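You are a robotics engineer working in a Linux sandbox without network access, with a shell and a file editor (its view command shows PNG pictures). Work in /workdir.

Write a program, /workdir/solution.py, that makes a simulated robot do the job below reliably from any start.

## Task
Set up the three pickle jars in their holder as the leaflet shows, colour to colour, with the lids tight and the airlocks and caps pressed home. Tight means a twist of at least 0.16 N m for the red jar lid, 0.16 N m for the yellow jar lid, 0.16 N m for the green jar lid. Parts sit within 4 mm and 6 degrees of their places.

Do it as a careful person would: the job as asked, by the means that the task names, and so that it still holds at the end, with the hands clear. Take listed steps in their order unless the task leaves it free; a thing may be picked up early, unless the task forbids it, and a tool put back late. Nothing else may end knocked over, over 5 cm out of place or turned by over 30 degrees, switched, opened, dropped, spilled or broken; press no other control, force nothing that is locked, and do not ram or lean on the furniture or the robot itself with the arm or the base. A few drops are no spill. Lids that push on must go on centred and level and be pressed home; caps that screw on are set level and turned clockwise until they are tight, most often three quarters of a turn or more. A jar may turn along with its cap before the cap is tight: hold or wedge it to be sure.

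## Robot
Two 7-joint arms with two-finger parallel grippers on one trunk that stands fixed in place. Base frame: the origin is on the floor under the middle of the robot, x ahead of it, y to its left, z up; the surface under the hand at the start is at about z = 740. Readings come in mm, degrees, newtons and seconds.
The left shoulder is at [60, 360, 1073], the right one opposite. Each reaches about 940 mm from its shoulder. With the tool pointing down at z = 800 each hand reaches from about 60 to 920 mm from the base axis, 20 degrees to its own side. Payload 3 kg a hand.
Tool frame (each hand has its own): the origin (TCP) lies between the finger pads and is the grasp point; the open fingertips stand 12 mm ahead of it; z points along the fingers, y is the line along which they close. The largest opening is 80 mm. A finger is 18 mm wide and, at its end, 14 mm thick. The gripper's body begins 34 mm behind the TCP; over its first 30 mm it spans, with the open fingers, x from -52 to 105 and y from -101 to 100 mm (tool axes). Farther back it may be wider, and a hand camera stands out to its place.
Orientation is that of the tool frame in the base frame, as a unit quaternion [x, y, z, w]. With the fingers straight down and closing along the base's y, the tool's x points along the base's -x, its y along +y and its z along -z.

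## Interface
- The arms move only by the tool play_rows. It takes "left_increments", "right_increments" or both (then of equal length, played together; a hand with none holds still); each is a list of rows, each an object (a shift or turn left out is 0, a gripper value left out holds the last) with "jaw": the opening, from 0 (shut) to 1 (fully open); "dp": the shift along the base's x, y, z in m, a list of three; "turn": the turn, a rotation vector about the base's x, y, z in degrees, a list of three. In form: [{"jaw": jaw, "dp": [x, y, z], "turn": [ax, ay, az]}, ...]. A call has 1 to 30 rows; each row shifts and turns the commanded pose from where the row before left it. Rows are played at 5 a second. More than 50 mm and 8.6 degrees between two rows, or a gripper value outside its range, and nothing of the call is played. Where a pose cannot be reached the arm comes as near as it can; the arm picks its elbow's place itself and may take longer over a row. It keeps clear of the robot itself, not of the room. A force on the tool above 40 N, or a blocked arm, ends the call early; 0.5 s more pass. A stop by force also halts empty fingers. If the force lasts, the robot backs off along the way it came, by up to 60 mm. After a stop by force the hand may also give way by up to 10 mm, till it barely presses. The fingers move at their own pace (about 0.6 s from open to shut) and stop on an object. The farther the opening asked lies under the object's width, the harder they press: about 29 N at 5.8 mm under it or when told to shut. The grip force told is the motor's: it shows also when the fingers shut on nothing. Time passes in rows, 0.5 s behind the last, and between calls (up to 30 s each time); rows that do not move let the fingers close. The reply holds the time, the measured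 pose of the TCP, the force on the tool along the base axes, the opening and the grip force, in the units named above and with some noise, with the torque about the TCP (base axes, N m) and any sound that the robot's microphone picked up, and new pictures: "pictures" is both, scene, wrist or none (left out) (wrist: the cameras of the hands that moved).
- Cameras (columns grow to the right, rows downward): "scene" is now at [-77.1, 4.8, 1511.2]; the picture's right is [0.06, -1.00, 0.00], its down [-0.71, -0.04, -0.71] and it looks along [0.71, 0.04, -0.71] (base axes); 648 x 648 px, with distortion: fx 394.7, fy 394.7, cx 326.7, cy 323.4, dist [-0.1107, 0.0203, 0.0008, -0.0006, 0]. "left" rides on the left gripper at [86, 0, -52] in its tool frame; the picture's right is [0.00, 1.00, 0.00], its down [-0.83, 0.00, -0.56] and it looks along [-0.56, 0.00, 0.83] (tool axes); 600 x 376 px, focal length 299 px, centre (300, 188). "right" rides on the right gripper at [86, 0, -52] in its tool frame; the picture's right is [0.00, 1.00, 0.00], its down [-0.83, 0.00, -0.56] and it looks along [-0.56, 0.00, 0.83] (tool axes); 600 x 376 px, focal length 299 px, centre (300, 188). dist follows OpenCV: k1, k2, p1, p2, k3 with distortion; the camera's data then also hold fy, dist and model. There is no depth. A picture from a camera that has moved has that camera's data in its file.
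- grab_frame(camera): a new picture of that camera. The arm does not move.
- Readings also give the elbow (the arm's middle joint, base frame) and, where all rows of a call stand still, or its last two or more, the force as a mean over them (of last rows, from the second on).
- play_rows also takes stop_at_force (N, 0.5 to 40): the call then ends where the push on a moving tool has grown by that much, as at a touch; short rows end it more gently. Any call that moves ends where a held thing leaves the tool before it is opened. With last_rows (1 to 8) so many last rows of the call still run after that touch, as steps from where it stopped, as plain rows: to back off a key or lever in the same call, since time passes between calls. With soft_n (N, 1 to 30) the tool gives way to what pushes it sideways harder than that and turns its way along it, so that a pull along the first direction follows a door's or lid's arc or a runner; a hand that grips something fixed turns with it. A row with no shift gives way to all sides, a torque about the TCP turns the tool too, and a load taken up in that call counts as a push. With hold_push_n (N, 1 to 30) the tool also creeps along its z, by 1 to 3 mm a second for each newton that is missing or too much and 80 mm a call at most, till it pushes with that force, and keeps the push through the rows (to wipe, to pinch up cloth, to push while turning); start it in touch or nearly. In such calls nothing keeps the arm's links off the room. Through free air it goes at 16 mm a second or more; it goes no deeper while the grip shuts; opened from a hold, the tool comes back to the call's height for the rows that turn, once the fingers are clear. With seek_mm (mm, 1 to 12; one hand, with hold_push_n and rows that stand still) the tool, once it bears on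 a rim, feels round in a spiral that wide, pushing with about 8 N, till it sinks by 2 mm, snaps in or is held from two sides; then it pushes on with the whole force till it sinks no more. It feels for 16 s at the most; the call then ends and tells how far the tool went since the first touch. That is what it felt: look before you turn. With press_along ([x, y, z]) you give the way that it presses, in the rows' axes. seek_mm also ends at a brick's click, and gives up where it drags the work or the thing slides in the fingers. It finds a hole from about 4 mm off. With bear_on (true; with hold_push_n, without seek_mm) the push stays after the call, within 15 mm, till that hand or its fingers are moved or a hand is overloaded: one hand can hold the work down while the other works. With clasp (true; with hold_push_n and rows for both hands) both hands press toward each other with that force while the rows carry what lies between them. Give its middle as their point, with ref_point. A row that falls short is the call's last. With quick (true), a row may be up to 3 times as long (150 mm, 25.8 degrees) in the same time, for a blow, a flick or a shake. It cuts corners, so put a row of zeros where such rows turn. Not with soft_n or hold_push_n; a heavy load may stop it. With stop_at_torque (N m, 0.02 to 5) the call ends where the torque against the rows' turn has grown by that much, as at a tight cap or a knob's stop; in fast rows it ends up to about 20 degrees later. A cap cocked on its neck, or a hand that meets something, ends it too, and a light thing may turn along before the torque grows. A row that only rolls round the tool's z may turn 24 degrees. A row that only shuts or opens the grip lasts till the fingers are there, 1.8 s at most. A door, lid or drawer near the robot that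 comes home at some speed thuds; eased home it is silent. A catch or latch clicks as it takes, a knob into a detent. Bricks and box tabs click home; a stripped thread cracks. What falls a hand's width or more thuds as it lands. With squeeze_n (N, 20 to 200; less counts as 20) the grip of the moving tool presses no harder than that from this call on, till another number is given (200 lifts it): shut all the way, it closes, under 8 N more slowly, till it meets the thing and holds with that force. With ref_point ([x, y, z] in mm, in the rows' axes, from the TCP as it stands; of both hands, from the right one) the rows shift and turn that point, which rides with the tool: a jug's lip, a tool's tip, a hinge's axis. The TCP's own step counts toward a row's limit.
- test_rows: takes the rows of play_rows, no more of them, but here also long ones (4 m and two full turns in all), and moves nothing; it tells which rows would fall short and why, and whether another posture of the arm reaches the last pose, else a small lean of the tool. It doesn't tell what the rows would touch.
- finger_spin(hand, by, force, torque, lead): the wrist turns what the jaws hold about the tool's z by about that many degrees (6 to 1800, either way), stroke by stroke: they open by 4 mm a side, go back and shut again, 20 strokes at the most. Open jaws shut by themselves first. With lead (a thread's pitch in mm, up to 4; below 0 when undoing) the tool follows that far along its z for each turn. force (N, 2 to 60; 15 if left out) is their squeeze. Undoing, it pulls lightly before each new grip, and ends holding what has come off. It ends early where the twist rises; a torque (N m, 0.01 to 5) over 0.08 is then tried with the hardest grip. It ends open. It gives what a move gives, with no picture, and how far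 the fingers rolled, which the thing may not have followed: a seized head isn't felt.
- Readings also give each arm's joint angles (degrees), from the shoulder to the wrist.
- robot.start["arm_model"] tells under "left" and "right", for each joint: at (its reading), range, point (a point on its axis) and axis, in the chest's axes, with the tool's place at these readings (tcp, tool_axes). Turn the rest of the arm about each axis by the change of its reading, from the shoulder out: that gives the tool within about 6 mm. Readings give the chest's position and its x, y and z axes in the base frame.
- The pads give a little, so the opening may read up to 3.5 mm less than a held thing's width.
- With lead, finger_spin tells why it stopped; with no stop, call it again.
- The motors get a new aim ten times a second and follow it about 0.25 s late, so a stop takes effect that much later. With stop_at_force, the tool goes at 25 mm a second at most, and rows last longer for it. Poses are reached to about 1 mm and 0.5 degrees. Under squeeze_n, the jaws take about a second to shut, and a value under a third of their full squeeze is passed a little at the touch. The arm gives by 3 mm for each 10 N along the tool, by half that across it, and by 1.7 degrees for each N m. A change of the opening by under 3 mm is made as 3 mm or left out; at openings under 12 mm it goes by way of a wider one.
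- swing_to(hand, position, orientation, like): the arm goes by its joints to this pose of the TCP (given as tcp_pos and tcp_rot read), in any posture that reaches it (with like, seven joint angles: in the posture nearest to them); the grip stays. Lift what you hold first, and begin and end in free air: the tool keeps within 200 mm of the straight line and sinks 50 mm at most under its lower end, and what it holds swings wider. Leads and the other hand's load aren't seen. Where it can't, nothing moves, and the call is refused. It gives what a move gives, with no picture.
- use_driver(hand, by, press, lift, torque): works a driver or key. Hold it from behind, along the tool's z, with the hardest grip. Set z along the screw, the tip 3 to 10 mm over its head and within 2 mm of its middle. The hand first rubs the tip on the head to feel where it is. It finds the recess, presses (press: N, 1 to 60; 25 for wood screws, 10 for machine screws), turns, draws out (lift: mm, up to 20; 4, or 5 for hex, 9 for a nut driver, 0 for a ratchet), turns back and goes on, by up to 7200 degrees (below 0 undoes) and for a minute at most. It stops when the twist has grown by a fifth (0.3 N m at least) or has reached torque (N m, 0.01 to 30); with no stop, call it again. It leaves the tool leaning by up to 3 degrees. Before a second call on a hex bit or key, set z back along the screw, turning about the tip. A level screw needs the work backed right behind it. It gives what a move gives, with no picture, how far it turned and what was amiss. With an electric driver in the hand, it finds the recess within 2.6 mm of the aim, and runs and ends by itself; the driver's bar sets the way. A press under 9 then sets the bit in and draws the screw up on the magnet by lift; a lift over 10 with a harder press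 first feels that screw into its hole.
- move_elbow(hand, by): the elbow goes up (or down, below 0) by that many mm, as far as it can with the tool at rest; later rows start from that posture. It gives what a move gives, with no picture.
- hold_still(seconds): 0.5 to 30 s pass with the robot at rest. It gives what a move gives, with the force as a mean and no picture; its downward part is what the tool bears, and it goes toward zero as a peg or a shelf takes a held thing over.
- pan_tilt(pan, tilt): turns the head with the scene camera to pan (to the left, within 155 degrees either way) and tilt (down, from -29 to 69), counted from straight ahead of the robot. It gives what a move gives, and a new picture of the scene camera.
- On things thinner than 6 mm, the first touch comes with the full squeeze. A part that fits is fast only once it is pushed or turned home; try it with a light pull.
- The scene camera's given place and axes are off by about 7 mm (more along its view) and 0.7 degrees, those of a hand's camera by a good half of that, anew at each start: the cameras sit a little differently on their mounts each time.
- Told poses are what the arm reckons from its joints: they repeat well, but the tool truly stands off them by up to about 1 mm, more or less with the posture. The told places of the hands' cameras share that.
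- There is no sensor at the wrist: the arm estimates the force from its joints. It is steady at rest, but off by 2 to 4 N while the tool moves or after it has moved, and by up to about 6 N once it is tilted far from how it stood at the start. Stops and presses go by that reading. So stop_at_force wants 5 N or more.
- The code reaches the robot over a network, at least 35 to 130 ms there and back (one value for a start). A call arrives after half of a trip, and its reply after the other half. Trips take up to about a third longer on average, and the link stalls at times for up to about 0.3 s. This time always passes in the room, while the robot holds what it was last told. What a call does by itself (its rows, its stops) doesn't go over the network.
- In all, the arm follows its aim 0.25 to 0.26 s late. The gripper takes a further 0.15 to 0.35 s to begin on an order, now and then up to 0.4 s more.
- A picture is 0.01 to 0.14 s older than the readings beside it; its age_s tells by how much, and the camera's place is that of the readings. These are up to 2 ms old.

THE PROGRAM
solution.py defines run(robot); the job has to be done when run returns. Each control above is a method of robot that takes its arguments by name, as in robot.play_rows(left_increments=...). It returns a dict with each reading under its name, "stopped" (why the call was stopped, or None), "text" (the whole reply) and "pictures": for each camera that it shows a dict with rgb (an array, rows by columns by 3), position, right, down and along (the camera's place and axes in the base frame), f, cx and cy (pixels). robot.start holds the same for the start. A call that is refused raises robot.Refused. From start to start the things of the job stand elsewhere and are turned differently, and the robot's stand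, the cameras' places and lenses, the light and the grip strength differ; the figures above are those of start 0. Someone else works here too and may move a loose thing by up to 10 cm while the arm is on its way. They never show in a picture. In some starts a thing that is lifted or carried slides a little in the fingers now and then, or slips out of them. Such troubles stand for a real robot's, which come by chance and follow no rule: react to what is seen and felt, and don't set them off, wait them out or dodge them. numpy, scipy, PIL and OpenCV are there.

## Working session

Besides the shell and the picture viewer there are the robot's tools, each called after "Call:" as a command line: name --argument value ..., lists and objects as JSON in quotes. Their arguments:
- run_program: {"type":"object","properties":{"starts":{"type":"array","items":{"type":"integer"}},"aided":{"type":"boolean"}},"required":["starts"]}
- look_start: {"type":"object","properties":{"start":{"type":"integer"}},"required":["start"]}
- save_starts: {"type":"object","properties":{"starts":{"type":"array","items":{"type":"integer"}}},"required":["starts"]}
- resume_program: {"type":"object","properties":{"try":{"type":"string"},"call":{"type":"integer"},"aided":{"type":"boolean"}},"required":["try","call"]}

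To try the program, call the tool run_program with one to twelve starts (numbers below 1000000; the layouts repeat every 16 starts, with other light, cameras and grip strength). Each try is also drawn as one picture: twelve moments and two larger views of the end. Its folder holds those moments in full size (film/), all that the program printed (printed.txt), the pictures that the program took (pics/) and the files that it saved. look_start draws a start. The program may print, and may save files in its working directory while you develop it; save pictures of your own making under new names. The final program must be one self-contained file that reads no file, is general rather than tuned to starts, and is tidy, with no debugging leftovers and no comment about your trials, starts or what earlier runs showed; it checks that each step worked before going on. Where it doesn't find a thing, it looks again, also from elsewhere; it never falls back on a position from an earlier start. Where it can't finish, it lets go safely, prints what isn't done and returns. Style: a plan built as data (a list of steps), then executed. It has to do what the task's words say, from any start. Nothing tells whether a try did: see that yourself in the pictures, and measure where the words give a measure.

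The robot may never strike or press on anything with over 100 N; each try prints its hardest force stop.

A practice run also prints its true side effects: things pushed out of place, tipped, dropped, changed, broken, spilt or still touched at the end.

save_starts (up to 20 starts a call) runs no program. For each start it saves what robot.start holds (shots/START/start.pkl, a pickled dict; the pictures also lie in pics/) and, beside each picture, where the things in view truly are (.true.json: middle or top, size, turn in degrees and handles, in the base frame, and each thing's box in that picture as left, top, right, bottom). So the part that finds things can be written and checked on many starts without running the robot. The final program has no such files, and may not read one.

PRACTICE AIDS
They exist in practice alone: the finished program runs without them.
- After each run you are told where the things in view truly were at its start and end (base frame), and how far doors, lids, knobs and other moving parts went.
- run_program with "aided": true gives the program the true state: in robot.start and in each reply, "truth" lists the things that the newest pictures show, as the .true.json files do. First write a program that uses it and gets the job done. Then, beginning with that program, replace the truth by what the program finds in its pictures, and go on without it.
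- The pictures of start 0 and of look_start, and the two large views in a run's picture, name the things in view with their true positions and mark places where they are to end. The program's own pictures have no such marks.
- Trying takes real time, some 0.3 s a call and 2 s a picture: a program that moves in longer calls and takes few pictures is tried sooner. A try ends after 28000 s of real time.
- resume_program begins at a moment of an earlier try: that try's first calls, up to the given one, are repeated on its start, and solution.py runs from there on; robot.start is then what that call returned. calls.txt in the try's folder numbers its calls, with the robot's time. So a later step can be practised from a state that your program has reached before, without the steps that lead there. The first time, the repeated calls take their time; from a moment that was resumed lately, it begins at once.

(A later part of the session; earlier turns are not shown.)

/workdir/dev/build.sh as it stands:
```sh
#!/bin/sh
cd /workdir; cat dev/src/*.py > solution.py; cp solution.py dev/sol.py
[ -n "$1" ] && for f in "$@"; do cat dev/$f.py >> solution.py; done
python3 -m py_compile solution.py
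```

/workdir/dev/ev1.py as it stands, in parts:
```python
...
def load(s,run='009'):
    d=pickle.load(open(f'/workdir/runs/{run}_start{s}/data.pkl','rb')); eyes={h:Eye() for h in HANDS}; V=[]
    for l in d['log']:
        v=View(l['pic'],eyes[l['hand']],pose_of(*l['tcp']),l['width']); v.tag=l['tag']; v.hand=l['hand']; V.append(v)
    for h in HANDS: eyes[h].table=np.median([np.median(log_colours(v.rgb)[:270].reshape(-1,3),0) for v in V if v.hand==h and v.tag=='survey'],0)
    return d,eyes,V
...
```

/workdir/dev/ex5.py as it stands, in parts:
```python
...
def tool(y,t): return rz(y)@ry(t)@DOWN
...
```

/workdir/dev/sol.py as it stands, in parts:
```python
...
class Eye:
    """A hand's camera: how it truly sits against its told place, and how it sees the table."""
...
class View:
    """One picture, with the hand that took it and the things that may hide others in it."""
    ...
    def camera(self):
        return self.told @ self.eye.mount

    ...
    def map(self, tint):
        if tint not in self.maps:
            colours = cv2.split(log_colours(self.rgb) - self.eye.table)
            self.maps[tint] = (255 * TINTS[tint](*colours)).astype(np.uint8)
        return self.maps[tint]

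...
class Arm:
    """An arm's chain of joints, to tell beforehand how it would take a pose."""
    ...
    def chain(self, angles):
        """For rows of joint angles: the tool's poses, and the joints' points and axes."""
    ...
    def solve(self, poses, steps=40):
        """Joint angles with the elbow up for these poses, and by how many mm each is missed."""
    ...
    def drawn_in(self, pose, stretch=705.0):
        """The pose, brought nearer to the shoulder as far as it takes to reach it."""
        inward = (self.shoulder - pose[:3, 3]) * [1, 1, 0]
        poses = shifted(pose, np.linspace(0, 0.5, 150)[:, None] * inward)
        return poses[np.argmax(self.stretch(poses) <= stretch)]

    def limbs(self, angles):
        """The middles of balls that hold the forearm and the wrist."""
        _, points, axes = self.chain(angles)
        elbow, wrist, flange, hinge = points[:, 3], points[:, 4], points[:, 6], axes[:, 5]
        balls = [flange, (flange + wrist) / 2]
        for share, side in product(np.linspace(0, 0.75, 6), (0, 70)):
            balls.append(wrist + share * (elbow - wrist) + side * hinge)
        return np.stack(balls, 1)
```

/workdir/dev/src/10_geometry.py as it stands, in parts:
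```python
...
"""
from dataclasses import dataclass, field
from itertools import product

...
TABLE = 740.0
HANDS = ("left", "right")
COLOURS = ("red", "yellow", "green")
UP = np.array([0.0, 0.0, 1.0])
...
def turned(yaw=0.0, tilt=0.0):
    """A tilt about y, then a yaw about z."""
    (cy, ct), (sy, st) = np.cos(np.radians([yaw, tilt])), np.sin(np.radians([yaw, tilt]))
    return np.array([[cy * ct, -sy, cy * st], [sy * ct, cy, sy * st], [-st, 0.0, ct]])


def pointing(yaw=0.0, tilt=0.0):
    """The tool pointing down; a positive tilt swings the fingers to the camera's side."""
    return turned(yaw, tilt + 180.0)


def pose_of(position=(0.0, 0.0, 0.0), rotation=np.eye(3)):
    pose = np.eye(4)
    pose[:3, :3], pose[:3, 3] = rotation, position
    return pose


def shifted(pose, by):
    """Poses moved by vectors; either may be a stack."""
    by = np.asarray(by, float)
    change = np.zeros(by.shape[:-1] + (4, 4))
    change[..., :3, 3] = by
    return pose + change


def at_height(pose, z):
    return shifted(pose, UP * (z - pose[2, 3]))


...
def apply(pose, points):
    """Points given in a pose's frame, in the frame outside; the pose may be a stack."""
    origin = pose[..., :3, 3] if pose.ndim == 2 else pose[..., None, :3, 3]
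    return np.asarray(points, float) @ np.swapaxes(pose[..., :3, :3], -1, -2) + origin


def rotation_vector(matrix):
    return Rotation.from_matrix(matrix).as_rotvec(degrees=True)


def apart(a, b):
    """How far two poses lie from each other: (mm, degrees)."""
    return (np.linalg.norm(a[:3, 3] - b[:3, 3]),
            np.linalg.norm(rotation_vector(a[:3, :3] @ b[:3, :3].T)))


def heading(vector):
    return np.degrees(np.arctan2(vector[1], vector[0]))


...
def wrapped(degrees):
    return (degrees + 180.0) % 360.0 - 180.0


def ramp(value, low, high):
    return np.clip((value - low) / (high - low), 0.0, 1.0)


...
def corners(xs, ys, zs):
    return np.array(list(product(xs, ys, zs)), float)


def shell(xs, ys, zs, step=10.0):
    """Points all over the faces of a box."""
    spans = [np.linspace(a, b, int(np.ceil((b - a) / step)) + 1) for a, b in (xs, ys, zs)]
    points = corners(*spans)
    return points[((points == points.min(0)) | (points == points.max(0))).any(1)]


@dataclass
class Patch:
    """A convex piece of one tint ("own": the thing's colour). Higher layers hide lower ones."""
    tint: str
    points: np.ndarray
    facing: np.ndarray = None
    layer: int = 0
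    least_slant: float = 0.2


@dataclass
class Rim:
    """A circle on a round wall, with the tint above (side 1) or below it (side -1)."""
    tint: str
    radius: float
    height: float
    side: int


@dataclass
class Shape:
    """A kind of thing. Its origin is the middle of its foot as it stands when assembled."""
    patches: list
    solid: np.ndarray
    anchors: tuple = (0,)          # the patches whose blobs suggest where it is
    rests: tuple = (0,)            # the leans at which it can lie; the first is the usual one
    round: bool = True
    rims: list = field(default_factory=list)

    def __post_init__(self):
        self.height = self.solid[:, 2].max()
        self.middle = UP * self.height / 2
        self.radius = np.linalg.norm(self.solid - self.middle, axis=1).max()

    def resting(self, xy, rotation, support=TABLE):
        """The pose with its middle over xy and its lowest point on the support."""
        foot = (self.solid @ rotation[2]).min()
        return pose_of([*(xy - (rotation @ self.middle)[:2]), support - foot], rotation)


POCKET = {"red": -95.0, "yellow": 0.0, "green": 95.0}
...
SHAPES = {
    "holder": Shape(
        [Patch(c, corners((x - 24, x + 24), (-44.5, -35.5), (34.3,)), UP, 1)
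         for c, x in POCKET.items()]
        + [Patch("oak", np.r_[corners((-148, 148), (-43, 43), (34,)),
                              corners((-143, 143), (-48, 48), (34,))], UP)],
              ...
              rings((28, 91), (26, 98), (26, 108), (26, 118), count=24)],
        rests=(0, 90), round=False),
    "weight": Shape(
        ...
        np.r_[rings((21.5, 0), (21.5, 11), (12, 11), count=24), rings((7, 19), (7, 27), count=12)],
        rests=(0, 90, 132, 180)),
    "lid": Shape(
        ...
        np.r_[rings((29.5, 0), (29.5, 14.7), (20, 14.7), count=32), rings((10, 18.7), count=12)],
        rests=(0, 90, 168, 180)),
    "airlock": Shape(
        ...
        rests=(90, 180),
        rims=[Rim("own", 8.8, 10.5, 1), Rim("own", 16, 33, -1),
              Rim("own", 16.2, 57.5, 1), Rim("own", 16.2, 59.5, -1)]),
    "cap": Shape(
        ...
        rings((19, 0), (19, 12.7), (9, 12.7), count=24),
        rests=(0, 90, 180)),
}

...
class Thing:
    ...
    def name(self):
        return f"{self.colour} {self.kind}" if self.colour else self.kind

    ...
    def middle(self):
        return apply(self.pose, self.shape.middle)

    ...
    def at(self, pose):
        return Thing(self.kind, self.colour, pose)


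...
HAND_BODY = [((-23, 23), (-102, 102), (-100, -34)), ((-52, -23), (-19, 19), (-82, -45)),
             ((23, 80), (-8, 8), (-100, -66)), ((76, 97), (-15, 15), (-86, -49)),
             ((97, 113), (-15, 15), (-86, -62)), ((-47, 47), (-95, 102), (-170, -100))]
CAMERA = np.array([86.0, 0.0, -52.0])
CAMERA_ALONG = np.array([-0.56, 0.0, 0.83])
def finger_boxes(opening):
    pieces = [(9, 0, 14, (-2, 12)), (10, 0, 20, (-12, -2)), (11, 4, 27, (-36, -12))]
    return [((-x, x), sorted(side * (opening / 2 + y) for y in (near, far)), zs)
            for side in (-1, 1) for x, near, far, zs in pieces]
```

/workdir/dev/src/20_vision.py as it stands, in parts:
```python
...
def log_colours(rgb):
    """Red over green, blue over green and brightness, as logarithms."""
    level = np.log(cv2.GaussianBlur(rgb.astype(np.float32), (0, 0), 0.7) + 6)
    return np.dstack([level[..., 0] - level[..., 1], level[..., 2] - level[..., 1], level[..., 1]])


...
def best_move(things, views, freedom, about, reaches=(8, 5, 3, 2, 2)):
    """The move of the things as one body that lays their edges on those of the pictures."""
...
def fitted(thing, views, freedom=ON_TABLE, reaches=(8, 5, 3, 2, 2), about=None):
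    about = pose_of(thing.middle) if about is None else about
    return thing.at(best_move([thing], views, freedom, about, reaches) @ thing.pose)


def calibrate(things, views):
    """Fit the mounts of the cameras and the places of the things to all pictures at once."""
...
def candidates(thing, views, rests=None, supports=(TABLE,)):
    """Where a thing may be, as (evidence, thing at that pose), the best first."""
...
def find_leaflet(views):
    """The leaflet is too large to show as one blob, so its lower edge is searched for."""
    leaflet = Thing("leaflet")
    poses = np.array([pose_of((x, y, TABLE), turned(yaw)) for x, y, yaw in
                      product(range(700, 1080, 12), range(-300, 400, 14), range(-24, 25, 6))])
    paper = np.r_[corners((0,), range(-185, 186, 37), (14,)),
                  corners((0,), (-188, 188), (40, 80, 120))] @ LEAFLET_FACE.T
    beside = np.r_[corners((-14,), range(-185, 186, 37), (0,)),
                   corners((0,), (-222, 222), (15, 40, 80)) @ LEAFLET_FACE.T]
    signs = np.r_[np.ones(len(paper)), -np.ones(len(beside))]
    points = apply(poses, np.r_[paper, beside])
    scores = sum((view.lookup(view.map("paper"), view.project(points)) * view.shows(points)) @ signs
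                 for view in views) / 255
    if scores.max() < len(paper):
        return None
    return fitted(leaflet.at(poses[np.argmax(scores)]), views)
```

View /tmp/o.png

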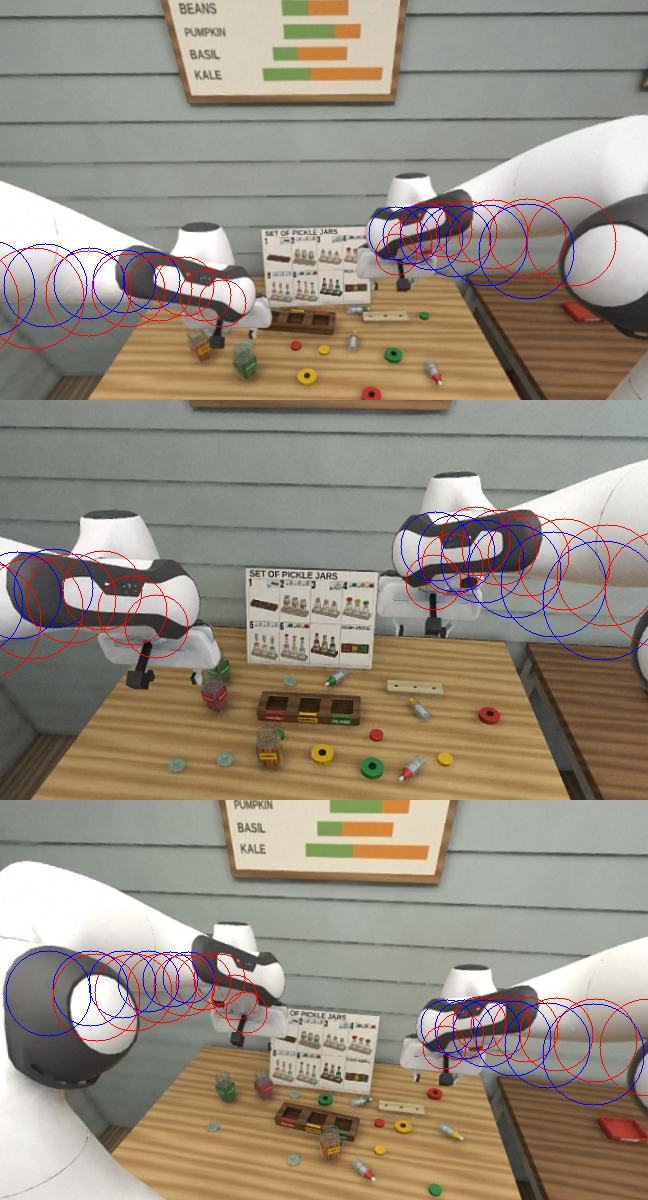

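```bash
cd /workdir; python3 - <<'E'
p='dev/src/30_reach.py'; s=open(p).read()
a=s.index("    def limbs")
s=s[:a]+'''    def limbs(self, angles):
        """The middles of balls that hold the wrist and the forearm, which bulges inward."""
        _, points, axes = self.chain(angles)
        wrist, flange = points[:, 4], points[:, 6]
        back = axes[:, 4] * np.sign(self.axes[4] @ (self.points[3] - self.points[4]))
        inward = axes[:, 5] * -np.sign(self.axes[5, 1] * self.shoulder[1])
        places = [*product(range(0, 360, 50), [0]), *product(range(0, 200, 50), [60])]
        return np.stack([flange] + [wrist + a * back + b * inward for a, b in places], 1)


LIMB_RADIUS = 52
BODY_POINTS = np.concatenate([shell(*box, 12 if box[2][1] > -100 else 20) for box in HAND_BODY])


def finger_points(opening):
    return np.concatenate([shell(*box, 9) for box in finger_boxes(opening)])


class Room:
    """A map of how high the things reach: what clears it can also come and go straight down."""

    CELL = 2.0
    CORNER = np.array([100.0, -800.0])
    SIZE = (580, 830)

    def __init__(self, things):
        heights = np.zeros(self.SIZE, np.float32)
        for thing in things:
            if thing.pose is not None:
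                points = thing.points
                np.maximum.at(heights, self.cells(points), points[:, 2])
        self.maps = {None: cv2.morphologyEx(heights, cv2.MORPH_CLOSE, np.ones((7, 7)))}

    def cells(self, points):
        index = np.rint((points[..., :2] - self.CORNER) / self.CELL).astype(int)
        return tuple(np.clip(index[..., k], 0, self.SIZE[k] - 1) for k in (0, 1))

    def heights(self, margin):
        """The map with every thing grown by the margin."""
        if margin not in self.maps:
            cells = round(margin / self.CELL)
            square = round(0.41 * cells)
            grown = cv2.dilate(self.maps[None], np.ones((2 * square + 1,) * 2))
            grown = cv2.dilate(grown, cv2.getStructuringElement(cv2.MORPH_CROSS, (3, 3)),
                               iterations=cells - square)
            self.maps[margin] = np.maximum(grown + margin, TABLE + 1)
        return self.maps[margin]

    def clear(self, points, margin):
        """Whether each set of points stays off the table, and off the things by the margin."""
        return (points[..., 2] >= self.heights(margin)[self.cells(points)]).all(-1)

    def tightness(self, points, radius=0):
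        """A cost for each set of points that grows as it nears a thing; infinite at a touch."""
        return sum(np.where(self.clear(points, radius + margin), 0.0, cost)
                   for margin, cost in ((2, np.inf), (6, 3.0), (14, 1.0)))
'''
open(p,'w').write(s)

p='dev/src/10_geometry.py'; s=open(p).read()
s=s.replace('''@dataclass
class Shape:''','''@dataclass
class Grip:
    """A round stretch of a thing by which it can be taken."""
    width: float
    low: float
    high: float
    cost: float = 0.0


@dataclass
class Seat:
    """How a part sits on the one before it."""
    host: str
    height: float                  # of its origin over the host's
    depth: float                   # how far it goes in
    slants: tuple                  # the least and the most slant of a grip that can put it in


@dataclass
class Shape:''')
s=s.replace('''    rims: list = field(default_factory=list)
''','''    rims: tuple = ()
    grips: tuple = ()
    seat: Seat = None
''')
s=s.replace("from dataclasses import dataclass, field","from dataclasses import dataclass")
s=s.replace('''        rests=(0, 90), round=False),''','''        rests=(0, 90), round=False,
        grips=(Grip(54, 96.5, 118),), seat=Seat("holder", 9, 25, (0, 45))),''')
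s=s.replace('''        rests=(0, 90, 132, 180)),''','''        rests=(0, 90, 132, 180),
        grips=(Grip(14, 12.5, 27), Grip(43, 0, 11, np.nan)), seat=Seat("jar", 84, 34, (0, 15))),''')
s=s.replace('''        rests=(0, 90, 168, 180)),''','''        rests=(0, 90, 168, 180),
        grips=(Grip(59, 0, 18.7),), seat=Seat("jar", 106, 12, (0, 35))),''')
s=s.replace('''        rims=[Rim("own", 8.8, 10.5, 1), Rim("own", 16, 33, -1),
              Rim("own", 16.2, 57.5, 1), Rim("own", 16.2, 59.5, -1)]),''','''        rims=(Rim("own", 8.8, 10.5, 1), Rim("own", 16, 33, -1),
              Rim("own", 16.2, 57.5, 1), Rim("own", 16.2, 59.5, -1)),
        grips=(Grip(32, 41, 73), Grip(32, 49, 81, 0.3), Grip(32, 57, 89, 1.0)),
        seat=Seat("lid", 8, 11, (0, 65))),''')
s=s.replace('''        rests=(0, 90, 180)),
}''','''        rests=(0, 90, 180),
        grips=(Grip(38, 0, 12.7),), seat=Seat("airlock", 79, 11, (0, 50))),
}''')
s=s.replace('''    cost: float = 0.0
''','''    cost: float = 0.0
    final: bool = True             # whether the thing can go into its seat held so
''').replace("Grip(43, 0, 11, np.nan)","Grip(43, 0, 11, final=False)")
s=s.replace('''    slants: tuple                  # the least and the most slant of a grip that can put it in''','''    slant: float                   # the most that the hand may lean as it puts it in''')
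import re
s=re.sub(r'(Seat\("\w+", \d+, \d+), \(0, (\d+)\)\)',r'\1, \2)',s)
open(p,'w').write(s)
E
cat > dev/src/40_hand.py <<'E'


# ---------------------------------------------------------------- a hand

class Trouble(Exception):
    """Something did not go as meant; the step has to be taken up anew."""


class Dropped(Trouble):
    """The thing is no longer in the fingers."""


ROW = (48.0, 8.3)                  # the longest row: mm, degrees
GENTLE_ROW = (28.0, 7.0)
HIGH = 1100.0                      # a height of the TCP that is above everything


def between(a, b, share):
    turn = rotation_vector(b[:3, :3] @ a[:3, :3].T) * share
    return pose_of(a[:3, 3] + (b - a)[:3, 3] * share,
                   Rotation.from_rotvec(turn, degrees=True).as_matrix() @ a[:3, :3])


def line(a, b, row=ROW):
    """The poses from a (left out) to b, no more than a row apart."""
    count = max(1, int(np.ceil(max(np.divide(apart(a, b), row)))))
    return [between(a, b, k / count) for k in range(1, count + 1)]


def rows_through(start, poses):
    return [{"dp": ((b - a)[:3, 3] / 1000).tolist(), "turn": rotation_vector(b[:3, :3] @ a[:3, :3].T).tolist()}
            for a, b in zip([start, *poses], poses)]


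class Hand:
    """One arm with its gripper and its camera."""

    def __init__(self, robot, name):
        self.robot, self.name = robot, name
        self.side = 1 if name == "left" else -1
        self.arm, self.eye = Arm(robot.start, name), Eye()
        self.readings = robot.start
        self.parking = pose_of((350, 500 * self.side, HIGH), pointing())

    @property
    def pose(self):
        return pose_of(self.readings[f"{self.name}_tcp_pos"],
                       Rotation.from_quat(self.readings[f"{self.name}_tcp_rot"]).as_matrix())

    @property
    def width(self):
        return self.readings[f"{self.name}_width"]

    @property
    def angles(self):
        return np.radians(self.readings[f"{self.name}_joint angles"])

    def call(self, control, **arguments):
        """Run a control; returns why it stopped early, if it did."""
        try:
            self.readings = getattr(self.robot, control)(**arguments)
        except self.robot.Refused as refusal:
            raise Trouble(f"{control} was refused: {refusal}") from refusal
        stopped = self.readings["stopped"]
        if stopped and "left the tool" in stopped:
            raise Dropped("it slipped out of the fingers")
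        return stopped

    def play(self, rows, **options):
        return self.call("play_rows", **{f"{self.name}_increments": rows}, **options)

    def look(self, things):
        picture = self.robot.grab_frame(camera=self.name)["pictures"][self.name]
        return View(picture, self.eye, self.pose, self.width, things)

    def open(self, opening):
        if abs(self.width - opening) > 2:
            self.play([{"jaw": min(opening / 80, 1.0)}])

    def shut(self):
        self.play([{"jaw": 0.0}], squeeze_n=200)

    def follow(self, poses, **options):
        """Go through the poses; tells whether a touch ended the move."""
        for first in range(0, len(poses), 30):
            part = poses[first:first + 30]
            stopped = self.play(rows_through(self.pose, part), **options)
            if stopped and "stop_at_force" in options:
                return True
            if stopped:
                raise Trouble(stopped)
            if apart(self.pose, part[-1])[0] > 8:
                raise Trouble(f"the {self.name} arm fell short of its aim")
        return False

    def glide(self, pose, row=ROW):
        distance, angle = apart(self.pose, pose)
        if distance > 0.5 or angle > 0.3:
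            self.follow(line(self.pose, pose, row))

    def feel(self, pose, force, step=5.0):
        """Go slowly to a pose; tells whether the push grew by that force on the way."""
        return self.follow(line(self.pose, pose, (step, 2.0)), stop_at_force=force)

    def rise(self, by, row=ROW):
        self.glide(self.arm.drawn_in(shifted(self.pose, UP * by), 716), row)

    def reaches(self, poses):
        """Ask the robot whether its arm can go through these poses."""
        poses = poses[::-int(np.ceil(len(poses) / 30))][::-1]
        try:
            reply = self.robot.test_rows(**{f"{self.name}_increments": rows_through(self.pose, poses)})
        except self.robot.Refused:
            return False
        return not any("fall short" in key for key in reply)

    def swing(self, pose):
        angles = self.arm.solve(pose[None])[0][0]
        stopped = self.call("swing_to", hand=self.name, position=pose[:3, 3].tolist(),
                            orientation=Rotation.from_matrix(pose[:3, :3]).as_quat().tolist(),
                            like=np.degrees(angles).tolist())
        if stopped:
            raise Trouble(stopped)

    def traverse(self, goal, height, row):
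        """Level poses from over the hand to over the goal, turning the way that the wrist allows."""
        start = self.pose
        angles = np.linspace(self.angles, self.arm.solve(goal[None])[0][0], 16)
        across = self.arm.chain(angles)[0][:, :3, 1]
        yaw = wrapped(np.diff([heading(y) for y in (start[:3, 1], *across, goal[:3, 1])])).sum()
        first = at_height(start, height)
        last = at_height(pose_of(goal[:3, 3], turned(-yaw) @ goal[:3, :3]), height)
        distance, tilt = apart(first, last)
        shares = np.linspace(0, 1, int(max(distance / row[0], (abs(yaw) + tilt) / row[1])) + 2)
        poses = [between(first, last, share) for share in shares]
        limit = max(705.0, *(self.arm.stretch(end) + 1 for end in (start, goal)))
        return [self.arm.drawn_in(pose_of(pose[:3, 3], turned(yaw * share) @ pose[:3, :3]), limit)
                for pose, share in zip(poses, shares)]

    def travel(self, goal, room, load=np.zeros((0, 3)), row=ROW):
        """Go to a pose by the lowest way that clears the room; load: its points in the tool frame."""
        start = self.pose
        if np.all(np.less(apart(start, goal), (15, 6))):
            return self.glide(goal, row)
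        points = np.r_[BODY_POINTS, finger_points(self.width), load]
        lowest = max(start[2, 3], goal[2, 3])
        for height in np.arange(lowest, max(lowest, HIGH) + 60, 20):
            level = self.traverse(goal, height, row)
            dense = np.array([level[0]] + [pose for a, b in zip(level, level[1:]) for pose in line(a, b, (16, 6))])
            legs = np.array(line(start, level[0], (12, 6)) + line(goal, level[-1], (12, 6)))
            if not (room.clear(apply(dense, points), 18).all() and room.clear(apply(legs, points), 2).all()
                    and room.clear(self.arm.limbs(self.arm.solve(dense)[0]), LIMB_RADIUS + 2).all()):
                continue
            if self.reaches(level + [goal]):
                self.glide(level[0], row)
                self.follow([pose for a, b in zip(level, level[1:]) for pose in line(a, b)])
                return self.glide(goal, row)
        self.vault(goal, row)

    def vault(self, goal, row=ROW):
        """Go to a pose by a swing of the joints, high over the things."""
        def above(pose):
            return self.arm.drawn_in(at_height(pose, max(pose[2, 3], HIGH)), 690)

        if self.pose[2, 3] < HIGH - 10:
            self.glide(above(self.pose), row)
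        self.swing(above(goal))
        self.glide(goal, row)
E
cat > dev/src/50_planner.py <<'E'


# ---------------------------------------------------------------- choosing grips and ways

AZIMUTHS = np.arange(0, 360, 15)
AROUND = np.array([pose_of(rotation=turned(a)) for a in AZIMUTHS])
PLAY = 18.0                        # how much wider than a thing the fingers open for it
HOVER = 60.0                       # how high over a grip the hand stops to look


@dataclass
class Hold:
    """A way to hold a thing: the tool's pose in the thing's frame, up to a turn about its axis."""
    grip: Grip
    slant: float
    tool: np.ndarray
    cost: float


@dataclass
class Move:
    """Taking a thing with a hand and putting it into its seat (spot None) or down at a spot."""
    hand: Hand
    grip: Grip
    tool: np.ndarray               # the tool's pose in the thing's frame
    cost: float
    spot: np.ndarray = None


def holds_of(shape):
    """All ways to hold a thing; the fingertips stop short of the far end of each grip."""
    holds = []
    for grip, slant, back in product(shape.grips, range(-175, 181, 5), (0, 3, 6)):
        rotation = pointing(0, slant)
        overhang = 1.5 + abs(rotation[2]) @ [9, 0, 12]
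        height = grip.low + overhang if abs(slant) <= 90 else grip.high - overhang
        holds.append(Hold(grip, slant, pose_of(UP * height - back * rotation[:, 2], rotation),
                          grip.cost + 0.4 * back))
    return holds


class Planner:
    """Weighs the ways to move one thing among the others."""

    def __init__(self, hands, things, thing, hosts):
        self.hands, self.thing, self.hosts = hands, thing, hosts
        self.others = [other for other in things if other is not thing]
        self.around = Room([other for other in self.others if other not in hosts])

    def costs(self, hand, tools, openings, room, lift):
        """How awkward each pose of the tool is (infinite: impossible), and the joint angles for it."""
        arm = hand.arm
        tilt = np.degrees(np.arccos(np.clip(-tools[:, 2, 2], -1, 1)))
        stretch = np.maximum(arm.stretch(tools), arm.stretch(shifted(tools, UP * lift)))
        costs = (tilt / 40) ** 2 + 3 * ramp(stretch, 690, 718) ** 2
        costs[(tilt > 67) | (stretch > 718)] = np.inf
        for opening in np.unique(openings):
            some = np.flatnonzero(np.isfinite(costs) & (openings == opening))
            costs[some] += self.around.tightness(apply(tools[some], finger_points(opening)))
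        some = np.flatnonzero(np.isfinite(costs))
        for part in np.array_split(some, len(some) // 400 + 1):
            costs[part] += room.tightness(apply(tools[part], BODY_POINTS))
        some = np.flatnonzero(np.isfinite(costs))
        angles = np.zeros((len(tools), 7))
        if len(some):
            angles[some], missed = arm.solve(tools[some])
            leeway = arm.leeway(angles[some])
            costs[some] += np.where((missed > 1.5) | (leeway < 5), np.inf, 3 * ramp(-leeway, -20, -5))
            costs[some] += room.tightness(arm.limbs(angles[some]), LIMB_RADIUS)
        return costs, angles

    def table(self, hand, holds, pose, lift=30):
        """The cost and the joint angles of each hold, from each side, with the thing at a pose."""
        tools = (pose @ AROUND @ np.array([hold.tool for hold in holds])[:, None]).reshape(-1, 4, 4)
        openings = np.repeat([hold.grip.width + PLAY for hold in holds], len(AROUND))
        costs, angles = self.costs(hand, tools, openings, Room(self.others + [self.thing.at(pose)]), lift)
        return costs.reshape(len(holds), -1), angles.reshape(len(holds), -1, 7)

    def seating(self, hand, holds, home):
        """The same for the thing in its seat, where the camera should face the labels."""
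        costs, angles = self.table(hand, holds, home, self.thing.shape.seat.depth + 25)
        cameras = (home @ AROUND @ np.array([hold.tool for hold in holds])[:, None])[..., :3, 0]
        along, across = np.moveaxis(cameras @ self.hosts[0].pose[:3, :2], -1, 0)
        costs += 0.8 * abs(along) + 0.2 * across
        if self.thing.kind == "jar":
            return costs, angles
        return costs, angles

    def pairing(self, hand, holds, take, put):
        """The best hold and side for a take and a put, both given as tables."""
        (take_costs, take_angles), (put_costs, put_angles) = take, put
        totals = (take_costs[:, :, None] + put_costs[:, None] + np.array([hold.cost for hold in holds])[:, None, None]
                  + 0.25 * abs(take_angles[:, :, None, 6] - put_angles[:, None, :, 6])
                  + 0.1 * abs(take_angles[:, :, None, 6] - hand.angles[6]))
        if not self.thing.shape.round:
            totals[:, (AZIMUTHS[:, None] - AZIMUTHS) % 90 > 0] = np.inf
        best, side, _ = np.unravel_index(np.argmin(totals), totals.shape)
        return Move(hand, holds[best].grip, AROUND[side] @ holds[best].tool, totals.min())

    def spots(self, home):
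        """Free places on the table in easy reach, those on the thing's way first."""
        grid = corners(range(380, 720, 20), range(-420, 421, 20), (TABLE + 1,))
        crowding = Room(self.others).tightness(grid[:, None], 40 + 0.5 * self.thing.shape.radius)
        way = sum(np.linalg.norm(grid[:, :2] - end[:2], axis=1) for end in (self.thing.middle, home[:3, 3]))
        costs = crowding + way / 150 + np.linalg.norm(grid[:, :2] - (500, 0), axis=1) / 200
        chosen = []
        for k in np.argsort(costs)[:np.isfinite(costs).sum()]:
            if all(np.linalg.norm(grid[k, :2] - other) > 90 for other in chosen):
                chosen.append(grid[k, :2])
        return chosen[:10]

    def choose(self, home):
        """The best move straight into the seat, else one to a spot from where that can be done."""
        shape, pose = self.thing.shape, self.thing.pose
        holds = holds_of(shape)
        finals = [hold for hold in holds if hold.grip.final and abs(hold.slant) <= shape.seat.slant]
        seatings = {hand: self.seating(hand, finals, home) for hand in self.hands}

        def straight(start):
            return min((self.pairing(hand, finals, self.table(hand, finals, start), seatings[hand])
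                        for hand in self.hands), key=lambda move: move.cost)

        def relay(spot):
            moves = [self.pairing(hand, usable, take, self.table(hand, usable, spot))
                     for hand, usable, take in takes]
            return replace(min(moves, key=lambda move: move.cost), spot=spot)

        best = straight(pose)
        if best.cost < 7:
            return best
        takes = []
        for hand in self.hands:
            costs, angles = self.table(hand, holds, pose)
            usable = np.isfinite(costs).any(1)
            if usable.any():
                takes.append((hand, list(compress(holds, usable)), (costs[usable], angles[usable])))
        if not takes:
            raise Trouble("no hand can take it where it lies")
        for xy in self.spots(home):
            for rest in shape.rests[:1]:
                for yaw in range(0, 360, 45) if rest else (heading(pose[:3, 0]),):
                    spot = shape.resting(xy, turned(yaw, rest))
                    onward = straight(spot).cost
                    if onward + 3 < best.cost:
                        move = relay(spot)
                        move.cost += onward + 3
                        best = min(best, move, key=lambda move: move.cost)
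            if best.cost < 10:
                break
        if np.isfinite(best.cost):
            return best
        for xy, yaw in product(self.spots(home), range(0, 360, 90)):
            move = relay(shape.resting(xy, turned(yaw, 90)))
            if np.isfinite(move.cost):
                return move
        raise Trouble("no way was found to bring it to its seat")
E
sed -i 's/^from dataclasses import dataclass$/from dataclasses import dataclass, replace/; s/^from itertools import product/from itertools import compress, product/' dev/src/10_geometry.py; dev/build.sh
cat > dev/ev7.py <<'E'
# offline planning on the true layouts
from sol import *
import pickle,json,time,sys
class R:
    Refused=Exception
def layout(s):
    d=pickle.load(open(f'/workdir/shots/{s}/start.pkl','rb')); r=R(); r.start=d
    th=json.load(open(f'/workdir/shots/{s}/pics/000_scene.true.json'))['things']; T=[]; w=list(COLOURS)
    for t in th:
        k=t['name'].split()[-1]; c=t['name'].split()[0]; c=w.pop() if k=='weight' else c if c in COLOURS else None
        if k not in ('holder','jar','weight','lid','airlock','cap'): continue
        T.append(Thing(k,c,SHAPES[k].resting(np.array(t['centre'][:2]),turned(t['yaw'],t['tilt'] and 90))))
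    return r,T
if __name__=='__main__':
  for s in map(int,sys.argv[1:]):
    r,T=layout(s); hands=[Hand(r,h) for h in HANDS]; D={t.key:t for t in T}; out=[]; t0=time.time()
    for k in ('jar','weight','lid','airlock','cap'):
        for c in ('yellow','red','green'):
            t=D[k,c]; hosts=[]; h=t
            while h.shape.seat: h=D[h.shape.seat.host,None if h.shape.seat.host=='holder' else c]; hosts.insert(0,h)
            home=hosts[-1].pose@pose_of((POCKET[c]*(k=='jar'),0,t.shape.seat.height)); o=c[0]+k[:3]
            for n in range(4):
                try: m=Planner(hands,T,t,hosts).choose(home)
                except Trouble as e: o+=' FAIL '+str(e); break
                o+=' %s%.0f/%.1f'%(m.hand.name[0],np.degrees(np.arccos(-m.tool[2,2])),m.cost)
                if m.spot is None: break
                t.pose=m.spot; o+='>%d,%d'%tuple(t.middle[:2])
            t.pose=home; out.append(o)
    print(s,'%.0fs'%(time.time()-t0),' | '.join(out),flush=True)
E
(python3 dev/ev7.py 0 1 2 3 4 5 6 7 > /tmp/a.txt 2>&1 &  python3 dev/ev7.py 8 9 10 11 12 13 14 15 > /tmp/b.txt 2>&1; wait); cat /tmp/a.txt /tmp/b.txt
```

```text
0 34s yjar l0/0.1 | rjar l5/0.3 | gjar l5/0.5 | ywei l0/-0.1 | rwei l0/-0.1 | gwei l0/-0.1 | ylid l10/0.7 | rlid r0/0.5 | glid r0/0.8 | yair r125/14.9>580,220 l60/5.7 | rair r60/5.9 | gair r60/5.7 | ycap r30/2.2 | rcap l0/-0.1 | gcap l30/2.8
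1 18s yjar l0/-0.0 | rjar r0/0.4 | gjar r10/0.5 | ywei l0/-0.1 | rwei r0/-0.2 | gwei l5/-0.1 | ylid r10/0.6 | rlid r0/0.5 | glid r0/0.5 | yair r60/6.8 | rair r60/6.0 | gair FAIL no hand can take it where it lies | ycap r0/-0.2 | rcap l0/-0.2 | gcap FAIL no hand can take it where it lies
2 15s yjar l0/-0.1 | rjar l5/0.4 | gjar l5/0.4 | ywei l0/-0.2 | rwei l0/-0.2 | gwei r0/-0.2 | ylid r0/0.5 | rlid r15/0.8 | glid r0/0.5 | yair r60/5.7 | rair r60/5.7 | gair FAIL no hand can take it where it lies | ycap r0/-0.2 | rcap r35/3.3 | gcap l0/-0.2
3 31s yjar l0/0.2 | rjar l15/1.1 | gjar l0/0.7 | ywei l0/0.1 | rwei l55/14.2>540,-40 r5/0.1 | gwei l0/0.2 | ylid l0/0.6 | rlid l0/0.7 | glid l15/0.9 | yair l60/5.4 | rair r60/5.8 | gair r110/14.5>600,-200 l60/5.6 | ycap l0/0.2 | rcap l5/0.3 | gcap r40/5.1
4 28s yjar l15/0.1 | rjar l0/0.3 | gjar l0/0.4 | ywei l0/0.1 | rwei l0/0.5 | gwei l0/-0.2 | ylid r0/0.5 | rlid l5/0.6 | glid l0/0.5 | yair FAIL no hand can take it where it lies | rair r85/14.1>400,160 r60/5.4 | gair r60/5.9 | ycap r40/5.5 | rcap l5/-0.1 | gcap r0/-0.1
5 14s yjar l40/3.3 | rjar l5/0.3 | gjar l5/0.3 | ywei l0/-0.2 | rwei l5/0.6 | gwei l0/-0.2 | ylid r0/0.5 | rlid l0/0.5 | glid r0/0.5 | yair r60/5.7 | rair l65/6.0 | gair r60/6.0 | ycap r0/-0.2 | rcap l5/0.1 | gcap r0/-0.1
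6 11s yjar l0/-0.1 | rjar l5/0.5 | gjar l15/1.0 | ywei l0/-0.1 | rwei l0/-0.2 | gwei l15/0.2 | ylid l0/0.5 | rlid l0/0.5 | glid r5/0.7 | yair r60/5.5 | rair r60/5.2 | gair r60/5.5 | ycap r20/0.8 | rcap l0/-0.1 | gcap r10/-0.0
7 17s yjar r0/-0.1 | rjar l0/0.3 | gjar l0/0.4 | ywei r0/-0.1 | rwei l5/0.1 | gwei l0/-0.2 | ylid l0/0.4 | rlid r0/0.5 | glid r0/0.5 | yair l60/6.0 | rair r35/7.4 | gair FAIL no hand can take it where it lies | ycap r0/-0.1 | rcap l0/-0.2 | gcap r0/-0.1
8 16s yjar l0/-0.1 | rjar l5/0.4 | gjar l0/0.4 | ywei l10/0.6 | rwei l0/-0.2 | gwei l0/-0.1 | ylid l0/0.3 | rlid r30/2.2 | glid l0/0.5 | yair r60/5.5 | rair r60/5.3 | gair FAIL no hand can take it where it lies | ycap l5/-0.1 | rcap l5/0.0 | gcap l0/-0.1
9 16s yjar l40/4.7 | rjar l0/0.3 | gjar r5/0.3 | ywei l0/-0.2 | rwei l0/-0.2 | gwei r0/-0.2 | ylid r10/0.6 | rlid r25/1.3 | glid r0/0.5 | yair l60/5.6 | rair FAIL no hand can take it where it lies | gair r60/5.7 | ycap l5/-0.1 | rcap l0/-0.2 | gcap r0/-0.2
10 39s yjar l0/0.0 | rjar l5/0.4 | gjar l0/0.4 | ywei l0/-0.2 | rwei l0/-0.2 | gwei l0/-0.2 | ylid l5/1.1 | rlid r0/0.5 | glid r0/0.5 | yair l95/11.2>380,120 r60/5.5 | rair r65/6.1 | gair FAIL no hand can take it where it lies | ycap r0/-0.1 | rcap r5/-0.1 | gcap r30/1.6
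11 19s yjar l5/-0.1 | rjar l0/0.4 | gjar l15/0.8 | ywei l40/8.2>640,60 l5/-0.1 | rwei l0/-0.2 | gwei l15/0.8 | ylid r5/0.5 | rlid l15/0.6 | glid r0/0.5 | yair r90/9.2>620,-100 l65/5.7 | rair FAIL no hand can take it where it lies | gair r90/9.5>700,-220 r60/6.1 | ycap l5/-0.2 | rcap l0/-0.2 | gcap r0/-0.2
12 32s yjar l0/-0.1 | rjar l0/0.4 | gjar l0/0.2 | ywei l0/-0.1 | rwei r0/-0.1 | gwei l0/-0.1 | ylid r0/0.5 | rlid r0/0.5 | glid r0/0.5 | yair r95/10.1>700,-340 r60/5.8 | rair r60/5.7 | gair FAIL no hand can take it where it lies | ycap r0/-0.2 | rcap l25/0.8 | gcap r0/-0.2
13 20s yjar l0/-0.1 | rjar l0/0.3 | gjar l0/0.4 | ywei l0/-0.2 | rwei l0/-0.2 | gwei l0/-0.2 | ylid r5/0.6 | rlid r0/0.5 | glid r0/0.5 | yair l60/5.6 | rair r90/9.0>500,0 l60/5.6 | gair FAIL no hand can take it where it lies | ycap r0/-0.1 | rcap l15/0.5 | gcap r5/-0.1
14 29s yjar l0/0.0 | rjar l0/0.4 | gjar l0/0.4 | ywei l0/-0.2 | rwei l0/-0.0 | gwei l0/-0.1 | ylid r10/0.7 | rlid r30/2.0 | glid l5/0.6 | yair r55/7.1 | rair r60/6.1 | gair l90/14.2>540,-160 l60/5.5 | ycap l5/-0.1 | rcap l5/0.2 | gcap l0/-0.2
15 16s yjar l5/-0.0 | rjar l5/0.7 | gjar l0/0.4 | ywei l0/-0.0 | rwei l0/-0.1 | gwei l0/-0.1 | ylid r5/0.7 | rlid l0/0.5 | glid r0/0.6 | yair l90/8.9>540,39 l65/5.8 | rair FAIL no hand can take it where it lies | gair r65/6.8 | ycap l0/-0.1 | rcap FAIL no hand can take it where it lies | gcap r0/0.3
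```

```bash
cd /workdir
python3 - <<'E'
p='/workdir/dev/src/20_vision.py'; s=open(p).read()
s=s.replace('''    about = pose_of(thing.middle) if about is None else about
    return thing.at(best_move([thing], views, freedom, about, reaches) @ thing.pose)
''','''    """The thing, moved onto its edges; a round one is not turned about its own axis."""
    about = pose_of(thing.middle) if about is None else about
    pose = best_move([thing], views, freedom, about, reaches) @ thing.pose
    if thing.shape.round:
        twist = rotation_vector(thing.pose[:3, :3].T @ pose[:3, :3])[2]
        pose = pose @ pose_of(rotation=turned(-twist))
    return thing.at(pose)
''')
open(p,'w').write(s)
E
cat > dev/src/60_scene.py <<'E'


# ---------------------------------------------------------------- keeping track of the things

KINDS = ("jar", "weight", "lid", "airlock", "cap")
OVERVIEW = ((340, 420), (610, 420), (610, 140), (340, 140))            # x, and y to the hand's side
CALIBRATION = ((0, -15, 330), (-90, 0, 330), (180, 0, 330), (180, 25, 260), (90, 0, 330), (0, 0, 290))


class Scene:
    """Where the things are, and the looking that finds it out."""

    def __init__(self, robot):
        self.hands = [Hand(robot, name) for name in HANDS]
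        self.holder, self.rack, self.leaflet = Thing("holder"), Thing("rack"), Thing("leaflet")
        self.parts = {key: Thing(*key) for key in product(KINDS, COLOURS)}
        self.things = [self.holder, self.rack, self.leaflet, *self.parts.values()]

    def room(self, without=None):
        return Room([thing for thing in self.things if thing is not without])

    def hosts(self, part):
        """What a part comes to sit on, from the holder up."""
        kind = part.shape.seat.host
        if kind == "holder":
            return [self.holder]
        host = self.parts[kind, part.colour]
        return self.hosts(host) + [host]

    def home(self, part):
        along = POCKET[part.colour] if part.kind == "jar" else 0
        return self.hosts(part)[-1].pose @ pose_of((along, 0, part.shape.seat.height))

    def park(self, hand):
        if apart(hand.pose, hand.parking)[0] > 20:
            hand.travel(hand.parking, self.room())

    def use(self, hand):
        """Get the other hand out of this one's way."""
        for other in self.hands:
            if other is not hand:
                self.park(other)

    def overview(self, hand, yaw=0):
        self.use(hand)
        views = []
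        for x, y in OVERVIEW:
            ahead = 150 * (1 - np.cos(np.radians(yaw))) / 2
            hand.travel(pose_of((x + ahead, y * hand.side + 30, HIGH), pointing(yaw)), self.room())
            views.append(hand.look(self.things))
        return views

    def viewpoint(self, hand, point, yaw, tilt, distance):
        """A free pose from which the hand's camera looks at a point (None if there is none)."""
        rotation = pointing(heading(point - hand.arm.shoulder) + yaw, tilt)
        pose = pose_of(point - rotation @ (CAMERA + distance * CAMERA_ALONG), rotation)
        poses = np.array([hand.arm.drawn_in(shifted(pose, UP * up)) for up in range(0, 260, 20)])
        angles, missed = hand.arm.solve(poses)
        room = self.room()
        free = (room.clear(apply(poses, np.r_[BODY_POINTS, finger_points(80)]), 36)
                & room.clear(hand.arm.limbs(angles), LIMB_RADIUS + 30)
                & (missed < 1) & (hand.arm.leeway(angles) > 8))
        return poses[np.argmax(free)] if free.any() else None

    def look_round(self, hand, point, stances):
        """Pictures of a point from several sides, each given as (yaw, tilt, distance)."""
        self.use(hand)
        hand.open(80)
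        views = []
        for stance in stances:
            pose = self.viewpoint(hand, point, *stance)
            if pose is not None:
                hand.travel(pose, self.room())
                views.append(hand.look(self.things))
        return views

    def adopt(self, thing, views, rests=None, supports=(TABLE,), least=0.2):
        """Give a thing the pose that the pictures bear out best and that no other thing has."""
        for weight, found in candidates(thing, views, rests, supports):
            twins = [other for other in self.things if other.kind == thing.kind == "weight"
                     and other is not thing and other.pose is not None]
            if weight > least and all(np.linalg.norm(found.middle - other.middle) > 25 for other in twins):
                thing.pose = found.pose
                return True
        return False

    def survey(self):
        """Find all things, and learn how the cameras sit."""
        for hand in self.hands:
            hand.open(80)
            hand.glide(at_height(hand.pose, HIGH))
        views = []
        for hand in self.hands:
            seen = self.overview(hand)
            hand.eye.table = np.median([np.median(log_colours(view.rgb)[:270], (0, 1)) for view in seen], 0)
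            views += seen
        self.leaflet.pose = find_leaflet(views)
        for thing in (self.holder, *self.parts.values()):
            if thing.kind not in ("weight", "airlock"):
                self.adopt(thing, views, least=-np.inf)
        for hand in reversed(self.hands):
            views += self.look_round(hand, self.holder.middle, CALIBRATION)
        calibrate([thing for thing in self.things if thing.pose is not None and thing is not self.leaflet], views)
        for thing in (self.holder, self.rack, *self.parts.values()):
            if not self.adopt(thing, views):
                thing.pose = None
        self.leaflet.pose = find_leaflet(views)
        return views
E
python3 - <<'E'
p='/workdir/dev/src/20_vision.py'; s=open(p).read()
s=s.replace("    return fitted(leaflet.at(poses[np.argmax(scores)]), views)\n","    return fitted(leaflet.at(poses[np.argmax(scores)]), views).pose\n")
open(p,'w').write(s)
E
cat > dev/h_survey.py <<'E'

import pickle,time
def run(robot):
    t=time.process_time(); S=Scene(robot); views=S.survey()
    pickle.dump([(t.kind,t.colour,t.pose) for t in S.things],open('things.pkl','wb'))
    for v in views: v.maps={}; v.things=()
    pickle.dump([dict(rgb=v.rgb,told=v.told,tool=v.tool,opening=v.opening,focal=v.focal,centre=v.centre,mount=v.eye.mount,table=v.eye.table,hand='left' if v.eye is S.hands[0].eye else 'right') for v in views],open('views.pkl','wb'))
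    print('cpu %.0f'%(time.process_time()-t),'views',len(views),'missing',[t.name for t in S.things if t.pose is None])
E
dev/build.sh h_survey
```

```text
(no output)
```

Call:
run_program --starts '[1,2]' --aided true

```text
start 1: the program ran to its end; ended at 101 s after 99 calls; force stops 0; side effects: none; picture: runs/010_start1/film.png
truly, at the start (base frame, mm): oak jar holder middle [679.0, -27.0, 757.0], turned -87.0 degrees; red label jar middle [545.0, 32.0, 799.0], turned 29.0 degrees; glass weight middle [694.0, 350.0, 753.0], turned 136.0 degrees; yellow label jar middle [475.0, 363.0, 799.0], turned 4.0 degrees; glass weight middle [792.0, 140.0, 753.0], turned -53.0 degrees; green label jar middle [650.0, 198.0, 799.0], turned 124.0 degrees; glass weight middle [394.0, 206.0, 753.0], turned 50.0 degrees; red jar lid middle [467.0, -258.0, 750.0], turned -105.0 degrees; red airlock middle [686.0, -479.0, 756.0], turned -52.0 degrees; red airlock cap middle [520.0, -164.0, 746.0], turned -71.0 degrees; yellow jar lid middle [693.0, -264.0, 750.0], turned -179.0 degrees; yellow airlock middle [529.0, -445.0, 756.0], turned -22.0 degrees; yellow airlock cap middle [659.0, -346.0, 746.0], turned -9.0 degrees; green jar lid middle [585.0, -245.0, 750.0], turned 87.0 degrees; green airlock middle [787.0, -16.0, 756.0], turned -77.0 degrees; green airlock cap middle [805.0, -124.0, 746.0], turned -82.0 degrees
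truly, at the end (base frame, mm): oak jar holder middle [679.0, -27.0, 757.0], turned -87.0 degrees; red label jar middle [545.0, 32.0, 799.0], turned 29.0 degrees; glass weight middle [694.0, 350.0, 753.0], turned 136.0 degrees; yellow label jar middle [475.0, 363.0, 799.0], turned 4.0 degrees; glass weight middle [792.0, 140.0, 753.0], turned -53.0 degrees; green label jar middle [650.0, 198.0, 799.0], turned 124.0 degrees; glass weight middle [394.0, 206.0, 753.0], turned 50.0 degrees; red jar lid middle [467.0, -258.0, 750.0], turned -105.0 degrees; red airlock middle [686.0, -479.0, 756.0], turned -52.0 degrees; red airlock cap middle [520.0, -164.0, 746.0], turned -71.0 degrees; yellow jar lid middle [693.0, -264.0, 750.0], turned -179.0 degrees; yellow airlock middle [529.0, -445.0, 756.0], turned -22.0 degrees; yellow airlock cap middle [659.0, -346.0, 746.0], turned -9.0 degrees; green jar lid middle [585.0, -245.0, 750.0], turned 87.0 degrees; green airlock middle [787.0, -16.0, 756.0], turned -77.0 degrees; green airlock cap middle [805.0, -124.0, 746.0], turned -82.0 degrees
cpu 17 views 20 missing []

start 2: the program ran to its end; ended at 103 s after 95 calls; force stops 0; side effects: none; picture: runs/010_start2/film.png
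truly, at the start (base frame, mm): oak jar holder middle [690.0, 70.0, 757.0], turned -90.0 degrees; red label jar middle [823.0, 425.0, 799.0], turned -125.0 degrees; glass weight middle [538.0, 193.0, 753.0], turned 75.0 degrees; yellow label jar middle [686.0, 295.0, 799.0], turned -175.0 degrees; glass weight middle [428.0, 200.0, 753.0], turned -2.0 degrees; green label jar middle [644.0, 423.0, 799.0], turned -20.0 degrees; glass weight middle [560.0, 99.0, 753.0], turned 52.0 degrees; red jar lid middle [711.0, -413.0, 750.0], turned -10.0 degrees; red airlock middle [716.0, -220.0, 756.0], turned -67.0 degrees; red airlock cap middle [915.0, -209.0, 746.0], turned 69.0 degrees; yellow jar lid middle [548.0, -129.0, 750.0], turned -144.0 degrees; yellow airlock middle [798.0, -409.0, 756.0], turned -110.0 degrees; yellow airlock cap middle [596.0, -317.0, 746.0], turned -2.0 degrees; green jar lid middle [509.0, -326.0, 750.0], turned -81.0 degrees; green airlock middle [811.0, 71.0, 756.0], turned -36.0 degrees; green airlock cap middle [503.0, -5.0, 746.0], turned -10.0 degrees
truly, at the end (base frame, mm): oak jar holder middle [690.0, 70.0, 757.0], turned -90.0 degrees; red label jar middle [823.0, 425.0, 799.0], turned -125.0 degrees; glass weight middle [538.0, 193.0, 753.0], turned 75.0 degrees; yellow label jar middle [686.0, 295.0, 799.0], turned -175.0 degrees; glass weight middle [428.0, 200.0, 753.0], turned -2.0 degrees; green label jar middle [644.0, 423.0, 799.0], turned -20.0 degrees; glass weight middle [560.0, 99.0, 753.0], turned 52.0 degrees; red jar lid middle [711.0, -413.0, 750.0], turned -10.0 degrees; red airlock middle [716.0, -220.0, 756.0], turned -67.0 degrees; red airlock cap middle [915.0, -209.0, 746.0], turned 69.0 degrees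; yellow jar lid middle [548.0, -129.0, 750.0], turned -144.0 degrees; yellow airlock middle [798.0, -409.0, 756.0], turned -110.0 degrees; yellow airlock cap middle [596.0, -317.0, 746.0], turned -2.0 degrees; green jar lid middle [509.0, -326.0, 750.0], turned -81.0 degrees; green airlock middle [811.0, 71.0, 756.0], turned -36.0 degrees; green airlock cap middle [503.0, -5.0, 746.0], turned -10.0 degrees
cpu 16 views 20 missing []
```

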